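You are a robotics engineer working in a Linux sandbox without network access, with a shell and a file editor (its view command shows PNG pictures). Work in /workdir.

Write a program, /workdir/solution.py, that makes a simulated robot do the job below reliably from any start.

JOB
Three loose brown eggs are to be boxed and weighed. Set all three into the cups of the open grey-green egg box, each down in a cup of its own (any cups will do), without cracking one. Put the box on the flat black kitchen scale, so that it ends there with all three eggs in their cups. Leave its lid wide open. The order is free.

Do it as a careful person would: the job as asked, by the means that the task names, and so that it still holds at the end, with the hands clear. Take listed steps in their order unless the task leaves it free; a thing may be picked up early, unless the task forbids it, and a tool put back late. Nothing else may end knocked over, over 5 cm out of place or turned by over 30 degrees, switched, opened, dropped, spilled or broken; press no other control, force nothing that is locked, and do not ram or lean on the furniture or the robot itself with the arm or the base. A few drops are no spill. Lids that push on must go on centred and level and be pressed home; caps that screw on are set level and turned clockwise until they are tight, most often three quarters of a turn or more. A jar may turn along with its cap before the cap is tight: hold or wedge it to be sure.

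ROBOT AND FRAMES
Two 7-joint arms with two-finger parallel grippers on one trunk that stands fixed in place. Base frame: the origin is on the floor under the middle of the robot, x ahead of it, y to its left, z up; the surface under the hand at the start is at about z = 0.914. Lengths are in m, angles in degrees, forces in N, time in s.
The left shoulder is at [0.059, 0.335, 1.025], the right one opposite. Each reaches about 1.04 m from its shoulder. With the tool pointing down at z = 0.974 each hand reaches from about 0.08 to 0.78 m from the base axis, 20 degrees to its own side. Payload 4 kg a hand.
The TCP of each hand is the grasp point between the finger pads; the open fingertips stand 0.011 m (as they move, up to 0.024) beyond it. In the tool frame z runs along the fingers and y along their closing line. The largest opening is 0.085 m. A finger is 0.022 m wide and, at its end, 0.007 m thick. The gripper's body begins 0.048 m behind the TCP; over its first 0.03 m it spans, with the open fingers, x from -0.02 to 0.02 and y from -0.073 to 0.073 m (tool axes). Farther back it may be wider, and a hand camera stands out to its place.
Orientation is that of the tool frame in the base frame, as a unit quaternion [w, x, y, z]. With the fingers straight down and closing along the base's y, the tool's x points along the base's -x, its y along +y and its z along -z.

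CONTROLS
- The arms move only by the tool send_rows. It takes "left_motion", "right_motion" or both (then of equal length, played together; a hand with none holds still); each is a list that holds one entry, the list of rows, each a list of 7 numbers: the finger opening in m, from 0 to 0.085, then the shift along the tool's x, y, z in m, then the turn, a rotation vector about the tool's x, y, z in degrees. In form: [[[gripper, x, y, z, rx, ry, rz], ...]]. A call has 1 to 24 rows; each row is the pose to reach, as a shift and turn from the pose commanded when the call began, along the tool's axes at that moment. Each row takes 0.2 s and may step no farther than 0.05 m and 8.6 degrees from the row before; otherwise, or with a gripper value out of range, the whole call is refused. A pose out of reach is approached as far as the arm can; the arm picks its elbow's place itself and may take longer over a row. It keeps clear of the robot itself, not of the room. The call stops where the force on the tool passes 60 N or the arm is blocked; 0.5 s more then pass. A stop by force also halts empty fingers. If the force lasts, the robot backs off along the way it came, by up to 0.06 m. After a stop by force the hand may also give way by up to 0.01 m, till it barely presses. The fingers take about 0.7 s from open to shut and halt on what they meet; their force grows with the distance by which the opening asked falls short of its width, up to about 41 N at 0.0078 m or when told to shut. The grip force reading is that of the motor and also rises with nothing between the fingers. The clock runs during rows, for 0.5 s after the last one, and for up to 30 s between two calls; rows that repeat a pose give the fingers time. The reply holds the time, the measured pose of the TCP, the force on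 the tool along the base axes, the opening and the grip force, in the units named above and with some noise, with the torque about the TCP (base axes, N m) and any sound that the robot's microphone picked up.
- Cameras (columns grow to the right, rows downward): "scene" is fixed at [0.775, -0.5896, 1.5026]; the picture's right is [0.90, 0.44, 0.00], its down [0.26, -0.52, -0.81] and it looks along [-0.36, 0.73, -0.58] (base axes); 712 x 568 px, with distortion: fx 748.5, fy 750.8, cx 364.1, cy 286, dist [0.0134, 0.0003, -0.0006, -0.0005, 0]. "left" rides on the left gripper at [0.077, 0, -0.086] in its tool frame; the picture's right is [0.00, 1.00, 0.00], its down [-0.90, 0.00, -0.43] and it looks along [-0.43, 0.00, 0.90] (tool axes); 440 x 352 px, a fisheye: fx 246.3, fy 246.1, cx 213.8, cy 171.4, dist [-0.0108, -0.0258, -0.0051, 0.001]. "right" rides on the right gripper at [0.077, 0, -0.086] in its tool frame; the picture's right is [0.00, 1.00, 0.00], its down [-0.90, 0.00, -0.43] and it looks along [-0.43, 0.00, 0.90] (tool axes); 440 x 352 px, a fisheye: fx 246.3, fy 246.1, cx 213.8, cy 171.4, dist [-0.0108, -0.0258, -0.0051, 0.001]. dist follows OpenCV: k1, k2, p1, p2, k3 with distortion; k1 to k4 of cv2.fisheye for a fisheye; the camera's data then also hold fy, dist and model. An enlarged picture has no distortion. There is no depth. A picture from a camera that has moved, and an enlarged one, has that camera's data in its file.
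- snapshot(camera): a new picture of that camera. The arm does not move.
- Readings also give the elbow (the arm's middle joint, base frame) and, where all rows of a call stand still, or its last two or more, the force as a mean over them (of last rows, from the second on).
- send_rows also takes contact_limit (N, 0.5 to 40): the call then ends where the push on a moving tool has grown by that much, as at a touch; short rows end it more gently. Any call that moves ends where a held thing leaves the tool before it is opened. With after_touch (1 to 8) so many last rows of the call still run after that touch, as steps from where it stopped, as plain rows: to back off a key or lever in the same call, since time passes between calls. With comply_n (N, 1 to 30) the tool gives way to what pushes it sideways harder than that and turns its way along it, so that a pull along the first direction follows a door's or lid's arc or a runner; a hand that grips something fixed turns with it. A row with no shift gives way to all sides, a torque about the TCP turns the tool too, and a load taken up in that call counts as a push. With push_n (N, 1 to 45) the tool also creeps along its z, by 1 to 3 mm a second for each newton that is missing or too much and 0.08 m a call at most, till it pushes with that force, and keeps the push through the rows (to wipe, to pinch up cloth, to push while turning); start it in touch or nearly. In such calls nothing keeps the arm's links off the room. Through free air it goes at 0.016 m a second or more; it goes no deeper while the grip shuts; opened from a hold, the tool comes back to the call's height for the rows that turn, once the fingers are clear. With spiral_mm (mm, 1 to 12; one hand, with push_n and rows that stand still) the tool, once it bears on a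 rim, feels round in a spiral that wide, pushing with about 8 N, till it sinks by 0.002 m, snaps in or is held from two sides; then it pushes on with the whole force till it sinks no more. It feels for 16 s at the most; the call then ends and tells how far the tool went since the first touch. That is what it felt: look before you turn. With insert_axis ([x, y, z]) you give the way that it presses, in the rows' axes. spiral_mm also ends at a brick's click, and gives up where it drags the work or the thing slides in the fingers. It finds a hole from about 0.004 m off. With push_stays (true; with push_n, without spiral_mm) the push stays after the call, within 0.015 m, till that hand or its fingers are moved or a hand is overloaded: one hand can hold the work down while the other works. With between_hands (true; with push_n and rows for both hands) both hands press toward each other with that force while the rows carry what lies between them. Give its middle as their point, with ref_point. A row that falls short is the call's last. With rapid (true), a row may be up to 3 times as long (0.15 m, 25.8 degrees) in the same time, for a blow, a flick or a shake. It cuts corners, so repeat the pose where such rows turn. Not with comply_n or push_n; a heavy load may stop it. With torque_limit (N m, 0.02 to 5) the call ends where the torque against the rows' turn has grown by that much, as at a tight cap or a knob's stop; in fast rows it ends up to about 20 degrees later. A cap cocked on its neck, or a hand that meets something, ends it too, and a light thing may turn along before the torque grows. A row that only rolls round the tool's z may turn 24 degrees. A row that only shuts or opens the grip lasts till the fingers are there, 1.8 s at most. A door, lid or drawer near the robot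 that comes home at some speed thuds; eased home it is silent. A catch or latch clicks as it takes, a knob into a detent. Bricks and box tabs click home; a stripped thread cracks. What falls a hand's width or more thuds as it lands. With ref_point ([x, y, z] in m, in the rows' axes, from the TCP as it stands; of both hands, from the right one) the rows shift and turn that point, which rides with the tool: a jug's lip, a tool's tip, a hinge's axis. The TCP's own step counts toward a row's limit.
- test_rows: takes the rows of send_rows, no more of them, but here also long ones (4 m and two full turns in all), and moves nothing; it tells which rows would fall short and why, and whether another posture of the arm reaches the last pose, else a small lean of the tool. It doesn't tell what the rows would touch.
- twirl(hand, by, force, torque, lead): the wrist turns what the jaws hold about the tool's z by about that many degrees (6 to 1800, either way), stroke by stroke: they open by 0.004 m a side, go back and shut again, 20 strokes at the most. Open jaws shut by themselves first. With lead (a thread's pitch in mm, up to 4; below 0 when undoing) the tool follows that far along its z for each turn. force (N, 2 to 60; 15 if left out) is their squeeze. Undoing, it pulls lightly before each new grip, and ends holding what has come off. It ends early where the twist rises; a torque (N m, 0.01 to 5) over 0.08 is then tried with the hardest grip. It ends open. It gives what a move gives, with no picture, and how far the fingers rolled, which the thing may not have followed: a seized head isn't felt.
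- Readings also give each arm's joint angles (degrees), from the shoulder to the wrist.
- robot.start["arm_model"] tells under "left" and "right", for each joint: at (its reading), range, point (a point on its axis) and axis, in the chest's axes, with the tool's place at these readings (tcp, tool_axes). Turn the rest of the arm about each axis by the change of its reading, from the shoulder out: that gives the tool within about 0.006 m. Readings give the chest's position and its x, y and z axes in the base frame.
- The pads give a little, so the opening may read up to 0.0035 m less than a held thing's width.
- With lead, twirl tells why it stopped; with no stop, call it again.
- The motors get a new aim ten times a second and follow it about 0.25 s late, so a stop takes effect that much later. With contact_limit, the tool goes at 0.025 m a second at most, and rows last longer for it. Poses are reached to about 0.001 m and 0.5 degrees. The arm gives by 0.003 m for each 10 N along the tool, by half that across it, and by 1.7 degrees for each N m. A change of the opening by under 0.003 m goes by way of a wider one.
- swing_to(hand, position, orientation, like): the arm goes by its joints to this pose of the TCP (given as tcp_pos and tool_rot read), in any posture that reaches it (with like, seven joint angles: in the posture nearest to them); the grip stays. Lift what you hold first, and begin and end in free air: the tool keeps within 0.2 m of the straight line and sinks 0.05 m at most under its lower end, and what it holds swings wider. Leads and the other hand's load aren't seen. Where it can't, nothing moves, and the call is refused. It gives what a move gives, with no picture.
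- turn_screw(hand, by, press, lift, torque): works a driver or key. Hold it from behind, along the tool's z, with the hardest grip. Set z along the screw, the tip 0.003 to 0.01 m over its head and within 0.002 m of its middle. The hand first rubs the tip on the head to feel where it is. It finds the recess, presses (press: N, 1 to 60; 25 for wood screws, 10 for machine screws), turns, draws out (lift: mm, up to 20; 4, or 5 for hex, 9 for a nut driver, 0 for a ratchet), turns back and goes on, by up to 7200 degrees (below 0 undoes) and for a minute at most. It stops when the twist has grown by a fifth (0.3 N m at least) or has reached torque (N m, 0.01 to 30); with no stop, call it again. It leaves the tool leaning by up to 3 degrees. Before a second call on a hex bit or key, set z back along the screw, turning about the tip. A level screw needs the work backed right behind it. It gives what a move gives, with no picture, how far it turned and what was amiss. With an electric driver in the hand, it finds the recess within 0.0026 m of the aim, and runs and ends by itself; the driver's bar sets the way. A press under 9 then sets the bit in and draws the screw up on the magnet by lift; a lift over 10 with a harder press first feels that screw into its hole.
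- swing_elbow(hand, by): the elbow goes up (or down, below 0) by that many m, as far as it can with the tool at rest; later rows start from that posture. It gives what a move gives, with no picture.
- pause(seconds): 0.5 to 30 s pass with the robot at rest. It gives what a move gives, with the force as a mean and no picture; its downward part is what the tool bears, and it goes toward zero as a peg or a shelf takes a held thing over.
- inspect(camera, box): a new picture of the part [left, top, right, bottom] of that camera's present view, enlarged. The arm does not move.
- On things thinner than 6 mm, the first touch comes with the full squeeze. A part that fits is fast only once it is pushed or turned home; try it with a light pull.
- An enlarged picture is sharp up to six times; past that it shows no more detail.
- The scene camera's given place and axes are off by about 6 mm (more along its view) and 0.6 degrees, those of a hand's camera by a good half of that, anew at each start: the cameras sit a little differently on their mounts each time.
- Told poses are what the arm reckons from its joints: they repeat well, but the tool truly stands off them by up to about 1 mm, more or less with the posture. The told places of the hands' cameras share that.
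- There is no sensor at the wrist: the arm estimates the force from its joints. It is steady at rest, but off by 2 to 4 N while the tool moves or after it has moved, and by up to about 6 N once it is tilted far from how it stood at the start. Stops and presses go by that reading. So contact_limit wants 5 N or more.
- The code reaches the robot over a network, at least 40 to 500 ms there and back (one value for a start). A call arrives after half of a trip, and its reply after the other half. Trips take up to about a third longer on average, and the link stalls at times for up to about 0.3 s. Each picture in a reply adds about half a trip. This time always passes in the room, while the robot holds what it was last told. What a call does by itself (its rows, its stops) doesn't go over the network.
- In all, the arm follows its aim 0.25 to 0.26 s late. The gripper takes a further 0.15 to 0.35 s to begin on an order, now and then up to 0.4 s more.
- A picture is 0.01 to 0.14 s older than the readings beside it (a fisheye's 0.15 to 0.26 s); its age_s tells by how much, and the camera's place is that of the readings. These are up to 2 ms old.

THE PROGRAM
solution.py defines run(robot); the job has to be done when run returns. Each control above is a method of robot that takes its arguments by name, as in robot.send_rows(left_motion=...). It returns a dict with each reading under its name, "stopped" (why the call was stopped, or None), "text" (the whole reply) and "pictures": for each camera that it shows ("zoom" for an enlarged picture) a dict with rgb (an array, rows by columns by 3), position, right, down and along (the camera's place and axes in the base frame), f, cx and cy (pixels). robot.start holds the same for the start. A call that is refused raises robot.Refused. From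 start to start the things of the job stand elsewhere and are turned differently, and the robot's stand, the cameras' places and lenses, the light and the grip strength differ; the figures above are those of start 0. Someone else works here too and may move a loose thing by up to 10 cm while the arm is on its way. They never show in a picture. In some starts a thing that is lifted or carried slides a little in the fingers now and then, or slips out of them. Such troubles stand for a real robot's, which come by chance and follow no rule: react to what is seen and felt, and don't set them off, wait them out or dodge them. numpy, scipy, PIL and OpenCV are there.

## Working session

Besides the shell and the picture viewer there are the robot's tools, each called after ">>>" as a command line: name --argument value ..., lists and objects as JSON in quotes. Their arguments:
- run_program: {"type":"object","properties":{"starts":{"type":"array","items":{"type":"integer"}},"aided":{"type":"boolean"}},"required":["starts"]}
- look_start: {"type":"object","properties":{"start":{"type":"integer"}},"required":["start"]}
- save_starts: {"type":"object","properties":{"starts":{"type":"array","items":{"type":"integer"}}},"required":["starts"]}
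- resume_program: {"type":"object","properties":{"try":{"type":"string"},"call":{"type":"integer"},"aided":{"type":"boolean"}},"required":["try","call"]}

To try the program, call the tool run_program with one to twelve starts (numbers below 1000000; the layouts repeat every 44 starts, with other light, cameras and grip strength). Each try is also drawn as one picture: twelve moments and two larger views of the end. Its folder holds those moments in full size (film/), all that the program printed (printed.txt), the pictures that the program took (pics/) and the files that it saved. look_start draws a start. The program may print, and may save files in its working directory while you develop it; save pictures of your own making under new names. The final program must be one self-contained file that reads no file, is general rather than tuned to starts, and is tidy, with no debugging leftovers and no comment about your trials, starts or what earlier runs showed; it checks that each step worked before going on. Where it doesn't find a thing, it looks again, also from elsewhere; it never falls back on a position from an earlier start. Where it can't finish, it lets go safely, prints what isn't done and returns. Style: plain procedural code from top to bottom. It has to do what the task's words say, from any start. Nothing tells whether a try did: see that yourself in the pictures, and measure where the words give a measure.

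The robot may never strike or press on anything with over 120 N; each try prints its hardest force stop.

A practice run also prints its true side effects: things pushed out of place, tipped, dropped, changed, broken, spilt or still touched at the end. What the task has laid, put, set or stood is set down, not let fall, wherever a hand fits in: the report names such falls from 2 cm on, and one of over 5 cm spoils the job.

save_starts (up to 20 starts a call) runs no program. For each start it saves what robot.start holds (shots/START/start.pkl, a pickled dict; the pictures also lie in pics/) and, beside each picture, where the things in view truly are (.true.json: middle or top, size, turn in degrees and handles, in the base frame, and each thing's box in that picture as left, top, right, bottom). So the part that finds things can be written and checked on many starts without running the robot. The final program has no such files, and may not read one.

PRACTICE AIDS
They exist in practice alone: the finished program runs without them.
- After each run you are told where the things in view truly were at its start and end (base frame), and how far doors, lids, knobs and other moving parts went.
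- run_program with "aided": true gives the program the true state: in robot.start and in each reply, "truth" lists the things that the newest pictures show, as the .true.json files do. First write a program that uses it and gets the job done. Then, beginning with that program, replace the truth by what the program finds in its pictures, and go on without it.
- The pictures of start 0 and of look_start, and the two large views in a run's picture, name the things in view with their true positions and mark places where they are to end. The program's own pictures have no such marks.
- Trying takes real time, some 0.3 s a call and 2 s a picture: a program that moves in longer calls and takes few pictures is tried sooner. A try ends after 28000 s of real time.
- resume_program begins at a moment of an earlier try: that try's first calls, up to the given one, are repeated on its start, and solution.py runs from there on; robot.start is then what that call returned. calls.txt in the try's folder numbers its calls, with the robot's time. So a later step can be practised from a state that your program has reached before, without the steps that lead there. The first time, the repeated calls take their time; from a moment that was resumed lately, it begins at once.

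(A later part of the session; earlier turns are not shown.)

>>> run_program --starts '[158,159,160,161,162,163,164,165,166,167]'

```text
start 158: the program ran to its end; ended at 317 s after 164 calls; force stops 0; side effects: none; picture: runs/060_start158/film.png
truly, at the start (base frame, m): egg middle [0.529, 0.039, 0.933], turned -9.0 degrees; egg box middle [0.726, -0.07, 0.943], turned -141.0 degrees; egg middle [0.453, 0.117, 0.941], turned 47.0 degrees; egg middle [0.453, -0.299, 0.933], turned 39.0 degrees; kitchen scale pan top [0.723, 0.23, 0.932], turned -90.0 degrees; tea towel middle [0.449, 0.31, 0.917], its own corners [[0.354, 0.172, 0.915], [0.36, 0.171, 0.917], [0.36, 0.181, 0.918], [0.357, 0.182, 0.919]], 26% lying open; kitchen scale tare button middle [0.619, 0.175, 0.933], slid to -0.0 (shut 0.0, open 0.002); egg box lid middle [0.797, -0.159, 0.935], turned to 150.0 degrees (shut 0.0, open 150.0); skimmer middle [0.765, -0.385, 0.923], turned 1.0 degrees; kitchen scale middle [0.705, 0.23, 0.923], turned -90.0 degrees
truly, at the end (base frame, m): egg middle [0.683, 0.188, 0.963], turned 14.0 degrees; egg box middle [0.719, 0.23, 0.949], turned -105.0 degrees; egg middle [0.708, 0.286, 0.963], turned 45.0 degrees; egg middle [0.731, 0.176, 0.963], turned 120.0 degrees; kitchen scale pan top [0.723, 0.23, 0.932], turned -90.0 degrees; tea towel middle [0.449, 0.31, 0.917], its own corners [[0.354, 0.172, 0.915], [0.36, 0.171, 0.917], [0.36, 0.181, 0.918], [0.357, 0.182, 0.919]], 26% lying open; kitchen scale tare button middle [0.619, 0.175, 0.933], slid to -0.0 (shut 0.0, open 0.002)
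truly, parts that move: kitchen scale tare button slides from 0 (shut) to 2 (open) mm: -0 at the start, -0 to -0 on the way, -0 at the end; egg box lid turns from 0 (shut) to 150 (open) degrees: 150 at the start, 150 to 150 on the way, 150 at the end; tomato ketchup bottle flip lid turns from 0 (shut) to 150 (open) degrees: -0 at the start, -0 to -0 on the way, -0 at the end; dial turns from 0 (shut) to 355 (open) degrees: 0 at the start, 0 to 0 on the way, 0 at the end
The box is on the scale with all three eggs in their cups.

start 159: the program ran to its end; ended at 289 s after 157 calls; force stops 0; side effects: none; picture: runs/060_start159/film.png
truly, at the start (base frame, m): egg middle [0.667, 0.077, 0.933], turned 76.0 degrees; egg box middle [0.754, -0.178, 0.943], turned -139.0 degrees; egg middle [0.411, -0.01, 0.941], turned 123.0 degrees; egg middle [0.63, -0.351, 0.933], turned -127.0 degrees; kitchen scale pan top [0.773, 0.23, 0.932], turned -90.0 degrees; trivet middle [0.54, 0.62, 0.923], turned -90.0 degrees; tea towel middle [0.499, 0.31, 0.917], its own corners [[0.404, 0.172, 0.915], [0.41, 0.171, 0.917], [0.41, 0.181, 0.918], [0.407, 0.182, 0.919]], 26% lying open
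truly, at the end (base frame, m): egg middle [0.759, 0.174, 0.963], turned -13.0 degrees; egg box middle [0.769, 0.23, 0.949], turned -74.0 degrees; egg middle [0.779, 0.287, 0.963], turned 171.0 degrees; egg middle [0.731, 0.272, 0.962], turned 89.0 degrees; kitchen scale pan top [0.773, 0.23, 0.932], turned -90.0 degrees; tea towel middle [0.499, 0.31, 0.917], its own corners [[0.404, 0.172, 0.915], [0.41, 0.171, 0.917], [0.41, 0.181, 0.918], [0.407, 0.182, 0.919]], 26% lying open
truly, parts that move: kitchen scale tare button slides from 0 (shut) to 2 (open) mm: -0 at the start, -0 to -0 on the way, -0 at the end; egg box lid turns from 0 (shut) to 150 (open) degrees: 150 at the start, 149.9 to 150 on the way, 150 at the end; dial turns from 0 (shut) to 355 (open) degrees: 0 at the start, 0 to 0 on the way, 0 at the end; tomato ketchup bottle flip lid turns from 0 (shut) to 150 (open) degrees: -0 at the start, -0 to -0 on the way, -0 at the end
The box is on the scale with all three eggs in their cups.

start 160: the program ran to its end; ended at 349 s after 195 calls; force stops 0; side effects: none; picture: runs/060_start160/film.png
truly, at the start (base frame, m): egg middle [0.763, 0.061, 0.933], turned -17.0 degrees; egg box middle [0.665, -0.214, 0.943], turned -3.0 degrees; egg middle [0.486, -0.047, 0.941], turned -113.0 degrees; egg middle [0.476, -0.25, 0.933], turned 93.0 degrees; kitchen scale pan top [0.773, 0.23, 0.932], turned -90.0 degrees; trivet middle [0.54, 0.62, 0.923], turned -90.0 degrees; egg box lid middle [0.671, -0.1, 0.935], turned to 150.0 degrees (shut 0.0, open 150.0); tea towel middle [0.499, 0.31, 0.917], its own corners [[0.404, 0.172, 0.915], [0.41, 0.171, 0.917], [0.41, 0.181, 0.918], [0.407, 0.182, 0.919]], 26% lying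 open
truly, at the end (base frame, m): egg middle [0.767, 0.171, 0.963], turned 7.0 degrees; egg box middle [0.763, 0.227, 0.949], turned -59.0 degrees; egg middle [0.715, 0.258, 0.963], turned -71.0 degrees; egg middle [0.81, 0.197, 0.963], turned 136.0 degrees; kitchen scale pan top [0.773, 0.23, 0.932], turned -90.0 degrees; tea towel middle [0.499, 0.31, 0.917], its own corners [[0.404, 0.172, 0.915], [0.41, 0.171, 0.917], [0.41, 0.181, 0.918], [0.407, 0.182, 0.919]], 26% lying open
truly, parts that move: egg box lid turns from 0 (shut) to 150 (open) degrees: 150 at the start, 150 to 150 on the way, 150 at the end; kitchen scale tare button slides from 0 (shut) to 2 (open) mm: -0 at the start, -0 to -0 on the way, -0 at the end; dial turns from 0 (shut) to 355 (open) degrees: 0 at the start, 0 to 0 on the way, 0 at the end
The box is on the scale with all three eggs in their cups.

start 161: the program ran to its end; ended at 230 s after 132 calls; force stops 0; side effects: none; picture: runs/060_start161/film.png
truly, at the start (base frame, m): egg middle [0.701, 0.121, 0.934], turned 143.0 degrees; egg box middle [0.675, -0.119, 0.943], turned -54.0 degrees; egg middle [0.439, -0.097, 0.941], turned 24.0 degrees; egg middle [0.447, -0.147, 0.933], turned -51.0 degrees; kitchen scale pan top [0.773, 0.23, 0.932], turned -90.0 degrees; tea towel middle [0.499, 0.31, 0.917], its own corners [[0.404, 0.172, 0.915], [0.41, 0.171, 0.917], [0.41, 0.181, 0.918], [0.407, 0.182, 0.919]], 26% lying open; kitchen scale tare button middle [0.669, 0.175, 0.933], slid to -0.0 (shut 0.0, open 0.002); kitchen scale middle [0.755, 0.23, 0.923], turned -90.0 degrees
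truly, at the end (base frame, m): egg middle [0.716, 0.259, 0.963], turned -82.0 degrees; egg box middle [0.764, 0.226, 0.949], turned -60.0 degrees; egg middle [0.767, 0.169, 0.963], turned 137.0 degrees; egg middle [0.812, 0.195, 0.963], turned 156.0 degrees; kitchen scale pan top [0.773, 0.23, 0.932], turned -90.0 degrees; tea towel middle [0.499, 0.31, 0.917], its own corners [[0.404, 0.172, 0.915], [0.41, 0.171, 0.917], [0.41, 0.181, 0.918], [0.407, 0.182, 0.919]], 26% lying open
truly, parts that move: kitchen scale tare button slides from 0 (shut) to 2 (open) mm: -0 at the start, -0 to -0 on the way, -0 at the end; egg box lid turns from 0 (shut) to 150 (open) degrees: 150 at the start, 150 to 150 on the way, 150 at the end; dial turns from 0 (shut) to 355 (open) degrees: 0 at the start, 0 to 0 on the way, 0 at the end; tomato ketchup bottle flip lid turns from 0 (shut) to 150 (open) degrees: -0 at the start, -0 to -0 on the way, -0 at the end
The box is on the scale with all three eggs in their cups.

start 162: the program ran to its end; ended at 289 s after 170 calls; force stops 0; side effects: none; picture: runs/060_start162/film.png
truly, at the start (base frame, m): egg middle [0.75, 0.057, 0.933], turned 63.0 degrees; egg box middle [0.719, -0.122, 0.942], turned -1.0 degrees; egg middle [0.542, -0.064, 0.941], turned 90.0 degrees; egg middle [0.388, -0.203, 0.933], turned 53.0 degrees; kitchen scale pan top [0.723, 0.28, 0.932], turned -90.0 degrees; tea towel middle [0.449, 0.36, 0.917], its own corners [[0.354, 0.222, 0.915], [0.36, 0.221, 0.917], [0.36, 0.231, 0.918], [0.357, 0.232, 0.919]], 26% lying open; kitchen scale tare button middle [0.619, 0.225, 0.933], slid to -0.0 (shut 0.0, open 0.002); kitchen scale middle [0.705, 0.28, 0.923], turned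 -90.0 degrees; egg box lid middle [0.722, -0.008, 0.937], turned to 150.0 degrees (shut 0.0, open 150.0)
truly, at the end (base frame, m): egg middle [0.705, 0.227, 0.962], turned 34.0 degrees; egg box middle [0.716, 0.283, 0.949], turned -75.0 degrees; egg middle [0.68, 0.325, 0.963], turned 172.0 degrees; egg middle [0.728, 0.34, 0.963], turned -160.0 degrees; kitchen scale pan top [0.723, 0.28, 0.932], turned -90.0 degrees
truly, parts that move: kitchen scale tare button slides from 0 (shut) to 2 (open) mm: -0 at the start, -0 to -0 on the way, -0 at the end; egg box lid turns from 0 (shut) to 150 (open) degrees: 150 at the start, 150 to 150 on the way, 150 at the end; dial turns from 0 (shut) to 355 (open) degrees: 0 at the start, 0 to 0 on the way, 0 at the end; tomato ketchup bottle flip lid turns from 0 (shut) to 150 (open) degrees: -0 at the start, -0 to -0 on the way, -0 at the end
The box is on the scale with all three eggs in their cups.

start 163: the program ran to its end; ended at 232 s after 132 calls; force stops 0; side effects: none; picture: runs/060_start163/film.png
truly, at the start (base frame, m): egg middle [0.45, 0.133, 0.933], turned 14.0 degrees; egg box middle [0.668, -0.079, 0.943], turned 118.0 degrees; egg middle [0.5, 0.08, 0.941], turned -90.0 degrees; egg middle [0.738, -0.218, 0.933], turned -106.0 degrees; kitchen scale pan top [0.773, 0.28, 0.932], turned -90.0 degrees; egg box lid middle [0.568, -0.132, 0.935], turned to 150.0 degrees (shut 0.0, open 150.0); tea towel middle [0.499, 0.36, 0.917], its own corners [[0.404, 0.222, 0.915], [0.41, 0.221, 0.917], [0.41, 0.231, 0.918], [0.407, 0.232, 0.919]], 26% lying open; kitchen scale tare button middle [0.669, 0.225, 0.933], slid to -0.0 (shut 0.0, open 0.002); kitchen scale middle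 [0.755, 0.28, 0.923], turned -90.0 degrees
truly, at the end (base frame, m): egg middle [0.709, 0.263, 0.963], turned -9.0 degrees; egg box middle [0.764, 0.28, 0.949], turned -136.0 degrees; egg middle [0.746, 0.226, 0.963], turned -62.0 degrees; egg middle [0.782, 0.334, 0.963], turned 116.0 degrees; kitchen scale pan top [0.773, 0.28, 0.932], turned -90.0 degrees
truly, parts that move: egg box lid turns from 0 (shut) to 150 (open) degrees: 150 at the start, 150 to 150 on the way, 150 at the end; kitchen scale tare button slides from 0 (shut) to 2 (open) mm: -0 at the start, -0 to -0 on the way, -0 at the end; dial turns from 0 (shut) to 355 (open) degrees: 0 at the start, 0 to 0 on the way, 0 at the end
The box is on the scale with all three eggs in their cups.

start 164: the program ran to its end; ended at 321 s after 162 calls; force stops 0; side effects: none; picture: runs/060_start164/film.png
truly, at the start (base frame, m): egg middle [0.426, -0.115, 0.933], turned -117.0 degrees; egg box middle [0.783, -0.165, 0.943], turned 9.0 degrees; egg middle [0.644, 0.109, 0.941], turned 173.0 degrees; egg middle [0.421, -0.387, 0.933], turned 6.0 degrees; kitchen scale pan top [0.723, 0.23, 0.932], turned -90.0 degrees; kitchen scale tare button middle [0.619, 0.175, 0.933], slid to -0.0 (shut 0.0, open 0.002); tea towel middle [0.449, 0.31, 0.917], its own corners [[0.354, 0.172, 0.915], [0.36, 0.171, 0.917], [0.36, 0.181, 0.918], [0.357, 0.183, 0.919]], 26% lying open; skimmer middle [0.765, -0.385, 0.923], turned 1.0 degrees
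truly, at the end (base frame, m): egg middle [0.678, 0.266, 0.962], turned -25.0 degrees; egg box middle [0.725, 0.234, 0.949], turned -60.0 degrees; egg middle [0.728, 0.179, 0.963], turned -179.0 degrees; egg middle [0.72, 0.291, 0.963], turned -166.0 degrees; kitchen scale pan top [0.723, 0.23, 0.932], turned -90.0 degrees; tea towel middle [0.449, 0.31, 0.917], its own corners [[0.354, 0.172, 0.915], [0.36, 0.171, 0.917], [0.36, 0.181, 0.918], [0.357, 0.183, 0.919]], 26% lying open; kitchen scale tare button middle [0.619, 0.175, 0.933], slid to -0.0 (shut 0.0, open 0.002)
truly, parts that move: kitchen scale tare button slides from 0 (shut) to 2 (open) mm: -0 at the start, -0 to -0 on the way, -0 at the end; egg box lid turns from 0 (shut) to 150 (open) degrees: 150 at the start, 150 to 150 on the way, 150 at the end; dial turns from 0 (shut) to 355 (open) degrees: 0 at the start, 0 to 0 on the way, 0 at the end; tomato ketchup bottle flip lid turns from 0 (shut) to 150 (open) degrees: -0 at the start, -0 to -0 on the way, -0 at the end
The box is on the scale with all three eggs in their cups.

start 165: the program ran to its end; ended at 231 s after 131 calls; force stops 0; side effects: none; picture: runs/060_start165/film.png
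truly, at the start (base frame, m): egg middle [0.615, 0.017, 0.94], turned -22.0 degrees; egg box middle [0.741, -0.115, 0.941], turned 33.0 degrees; egg middle [0.418, 0.059, 0.941], turned 99.0 degrees; egg middle [0.419, -0.455, 0.933], turned -131.0 degrees; kitchen scale pan top [0.723, 0.18, 0.932], turned -90.0 degrees; trivet middle [0.49, 0.57, 0.923], turned -90.0 degrees; tea towel middle [0.449, 0.26, 0.917], its own corners [[0.354, 0.122, 0.915], [0.36, 0.121, 0.917], [0.36, 0.131, 0.918], [0.357, 0.132, 0.919]], 26% lying open
truly, at the end (base frame, m): egg middle [0.78, 0.155, 0.963], turned -2.0 degrees; egg box middle [0.729, 0.18, 0.949], turned -1.0 degrees; egg middle [0.679, 0.206, 0.963], turned 99.0 degrees; egg middle [0.678, 0.156, 0.962], turned -171.0 degrees; kitchen scale pan top [0.723, 0.18, 0.932], turned -90.0 degrees; tea towel middle [0.449, 0.26, 0.917], its own corners [[0.354, 0.122, 0.915], [0.36, 0.121, 0.917], [0.36, 0.131, 0.918], [0.357, 0.132, 0.919]], 26% lying open; kitchen scale tare button middle [0.619, 0.125, 0.933], slid to -0.0 (shut 0.0, open 0.002)
truly, parts that move: kitchen scale tare button slides from 0 (shut) to 2 (open) mm: -0 at the start, -0 to -0 on the way, -0 at the end; egg box lid turns from 0 (shut) to 150 (open) degrees: 150 at the start, 150 to 150 on the way, 150 at the end; tomato ketchup bottle flip lid turns from 0 (shut) to 150 (open) degrees: -0 at the start, -0 to -0 on the way, -0 at the end; dial turns from 0 (shut) to 355 (open) degrees: 0 at the start, 0 to 0 on the way, 0 at the end; right cupboard door turns from 0 (shut) to 108 (open) degrees: 0 at the start, 0 to 0 on the way, 0 at the end; left cupboard door turns from 0 (shut) to 108 (open) degrees: 0 at the start, 0 to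 0 on the way, 0 at the end
The box is on the scale with all three eggs in their cups.

start 166: the program ran to its end; ended at 316 s after 163 calls; force stops 0; side effects: none; picture: runs/060_start166/film.png
truly, at the start (base frame, m): egg middle [0.431, -0.051, 0.933], turned -105.0 degrees; egg box middle [0.603, -0.064, 0.943], turned -50.0 degrees; egg middle [0.367, -0.09, 0.941], turned 84.0 degrees; egg middle [0.608, -0.237, 0.933], turned -8.0 degrees; kitchen scale pan top [0.723, 0.23, 0.932], turned -90.0 degrees; tea towel middle [0.449, 0.31, 0.917], its own corners [[0.354, 0.172, 0.915], [0.36, 0.171, 0.917], [0.36, 0.181, 0.918], [0.357, 0.182, 0.919]], 26% lying open; kitchen scale tare button middle [0.619, 0.175, 0.933], slid to -0.0 (shut 0.0, open 0.002); egg box lid middle [0.689, 0.01, 0.935], turned to 150.0 degrees (shut 0.0, open 150.0); skimmer middle [0.765, -0.385, 0.923], turned 1.0 degrees
truly, at the end (base frame, m): egg middle [0.704, 0.173, 0.962], turned 8.0 degrees; egg box middle [0.715, 0.228, 0.949], turned -74.0 degrees; egg middle [0.678, 0.271, 0.963], turned -173.0 degrees; egg middle [0.751, 0.185, 0.963], turned 160.0 degrees; kitchen scale pan top [0.723, 0.23, 0.932], turned -90.0 degrees; tea towel middle [0.449, 0.31, 0.917], its own corners [[0.354, 0.172, 0.915], [0.36, 0.171, 0.917], [0.36, 0.181, 0.918], [0.357, 0.182, 0.919]], 26% lying open; kitchen scale tare button middle [0.619, 0.175, 0.933], slid to -0.0 (shut 0.0, open 0.002)
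truly, parts that move: kitchen scale tare button slides from 0 (shut) to 2 (open) mm: -0 at the start, -0 to -0 on the way, -0 at the end; egg box lid turns from 0 (shut) to 150 (open) degrees: 150 at the start, 150 to 150 on the way, 150 at the end; dial turns from 0 (shut) to 355 (open) degrees: 0 at the start, 0 to 0 on the way, 0 at the end
The box is on the scale with all three eggs in their cups.

start 167: the program ran to its end; ended at 290 s after 162 calls; force stops 0; side effects: none; picture: runs/060_start167/film.png
truly, at the start (base frame, m): egg middle [0.419, -0.029, 0.933], turned -155.0 degrees; egg box middle [0.681, -0.178, 0.943], turned 59.0 degrees; egg middle [0.393, 0.056, 0.941], turned 4.0 degrees; egg middle [0.518, -0.212, 0.933], turned 61.0 degrees; kitchen scale pan top [0.723, 0.23, 0.932], turned -90.0 degrees; tea towel middle [0.449, 0.31, 0.917], its own corners [[0.354, 0.172, 0.915], [0.36, 0.171, 0.917], [0.36, 0.181, 0.918], [0.357, 0.182, 0.919]], 26% lying open; kitchen scale tare button middle [0.619, 0.175, 0.933], slid to -0.0 (shut 0.0, open 0.002); egg box lid middle [0.584, -0.12, 0.935], turned to 150.0 degrees (shut 0.0, open 150.0); kitchen scale middle [0.705, 0.23, 0.923], turned -90.0 degrees
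truly, at the end (base frame, m): egg middle [0.778, 0.241, 0.963], turned -38.0 degrees; egg box middle [0.723, 0.23, 0.949], turned 165.0 degrees; egg middle [0.68, 0.267, 0.963], turned 50.0 degrees; egg middle [0.667, 0.218, 0.962], turned -172.0 degrees; kitchen scale pan top [0.723, 0.23, 0.932], turned -90.0 degrees; tea towel middle [0.449, 0.31, 0.917], its own corners [[0.354, 0.172, 0.915], [0.36, 0.171, 0.917], [0.36, 0.181, 0.918], [0.357, 0.182, 0.919]], 26% lying open; kitchen scale tare button middle [0.619, 0.175, 0.933], slid to -0.0 (shut 0.0, open 0.002)
truly, parts that move: kitchen scale tare button slides from 0 (shut) to 2 (open) mm: -0 at the start, -0 to -0 on the way, -0 at the end; egg box lid turns from 0 (shut) to 150 (open) degrees: 150 at the start, 150 to 150 on the way, 150 at the end; dial turns from 0 (shut) to 355 (open) degrees: 0 at the start, 0 to 0 on the way, 0 at the end; tomato ketchup bottle flip lid turns from 0 (shut) to 150 (open) degrees: -0 at the start, -0 to -0 on the way, -0 at the end
The box is on the scale with all three eggs in their cups.
```

```bash
cd /workdir; cmp solution.py dev/clean_057.py && cmp solution.py runs/060_start167/solution.py && echo same; grep -n -i -E "open\(|truth|pickle|imwrite|import |print\(|start [0-9]|trial|debug|TODO" solution.py; sed -n 50,420p solution.py | grep -n -E '^\s*#|"""' | cut -c1-170 | head -70
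```

```text
same
10:import cv2
11:import numpy as np
12:from scipy.ndimage import distance_transform_edt, map_coordinates, maximum_filter
13:from scipy.spatial.transform import Rotation
1494:        print(f'The robot refused a call: {refusal}')
1499:        print(f"Not done: {'; '.join(missing)}.")
1501:        print('The box is on the scale with all three eggs in their cups.')
2:# ---------------------------------------------------------------- geometry
13:    """Every combination of the values, one to a row."""
18:    """Rotation matrices from rotation vectors in degrees."""
40:    """The angle from one set of axes to another."""
65:    """Points of a thing's own frame, in the base frame."""
70:    """The point of an egg's shell, from its middle, that faces each given way."""
82:    """The box that would have its origin at foot if it were not tipped back."""
89:    """The foot, yaw and tip of a box, as standing_box takes them."""
95:    """Points of the lid's frame (origin in the hinge), in the box's frame."""
99:# ---------------------------------------------------------------- pictures
113:    """The direction in which a hand camera sees a pixel."""
128:    """The picture's values at the pixels; not a number where it shows nothing."""
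142:    """The pixels that show the hand itself or lie outside the lens."""
156:    """The colour of the bright part of a picture of the counter, with its green as 1."""
164:    """The picture with the counter as white; channels that are burnt out are guessed from the others."""
172:    """The view with images of its brightness and of its likeness to egg, box, scale and bare counter."""
188:    """The thing shifted by the first three numbers and turned about its origin by the last three."""
194:    """How far each point goes outward, in windows, if the whole outline is slid to where it meets most edges."""
202:    """Search across an outline for where the feature rises toward the outside, or has a ridge that wide."""
222:    """Move a thing until its outline lies on the edges in the views, each of which may be a little off.
227:    """
256:    """The view with its brightness blanked out wherever one of the features shows."""
268:    """How the open fingers seem shifted and turned about the camera, in the tool's frame."""
280:    """The picture with its camera's place put right."""
287:# ---------------------------------------------------------------- finding things
290:    """A view from a hand that is at rest."""
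302:    """A new picture of the part of a view round a point; None if the view does not hold it."""
323:    """The mean of a feature over the views that show each point."""
335:    """The middles of the few patches of about this size that show most of a feature, best first."""
343:    """The (x, y, yaw) near a seed with the best score, found from coarse to fine; and that score."""
353:    """Points of a thing's frame for each of many places of that thing."""
358:    """Points round the scale's straight sides, anticlockwise, and the outward direction at each."""
```

View /workdir/runs/059_start157/film.png

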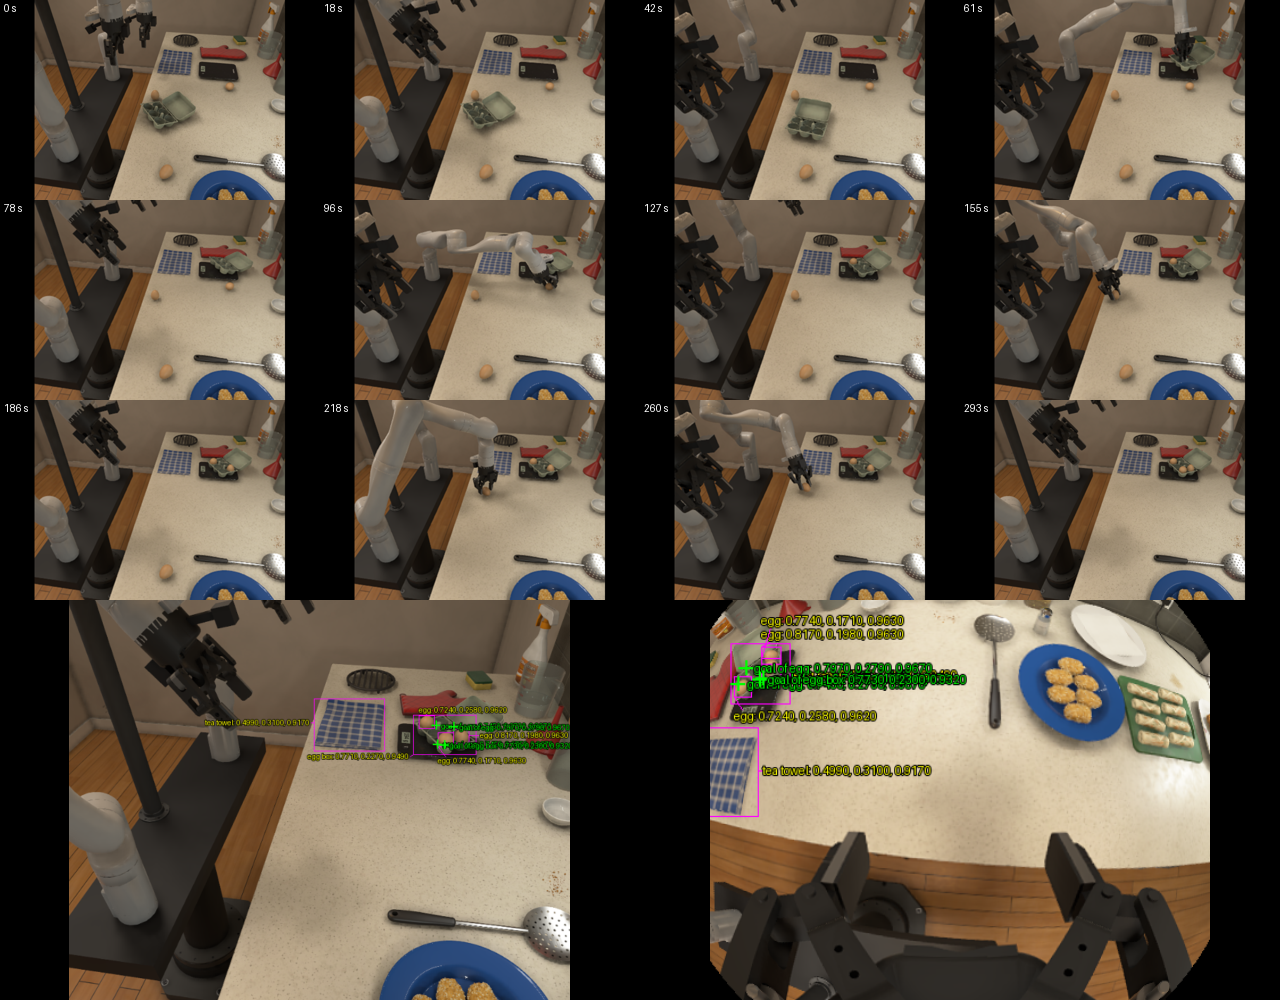

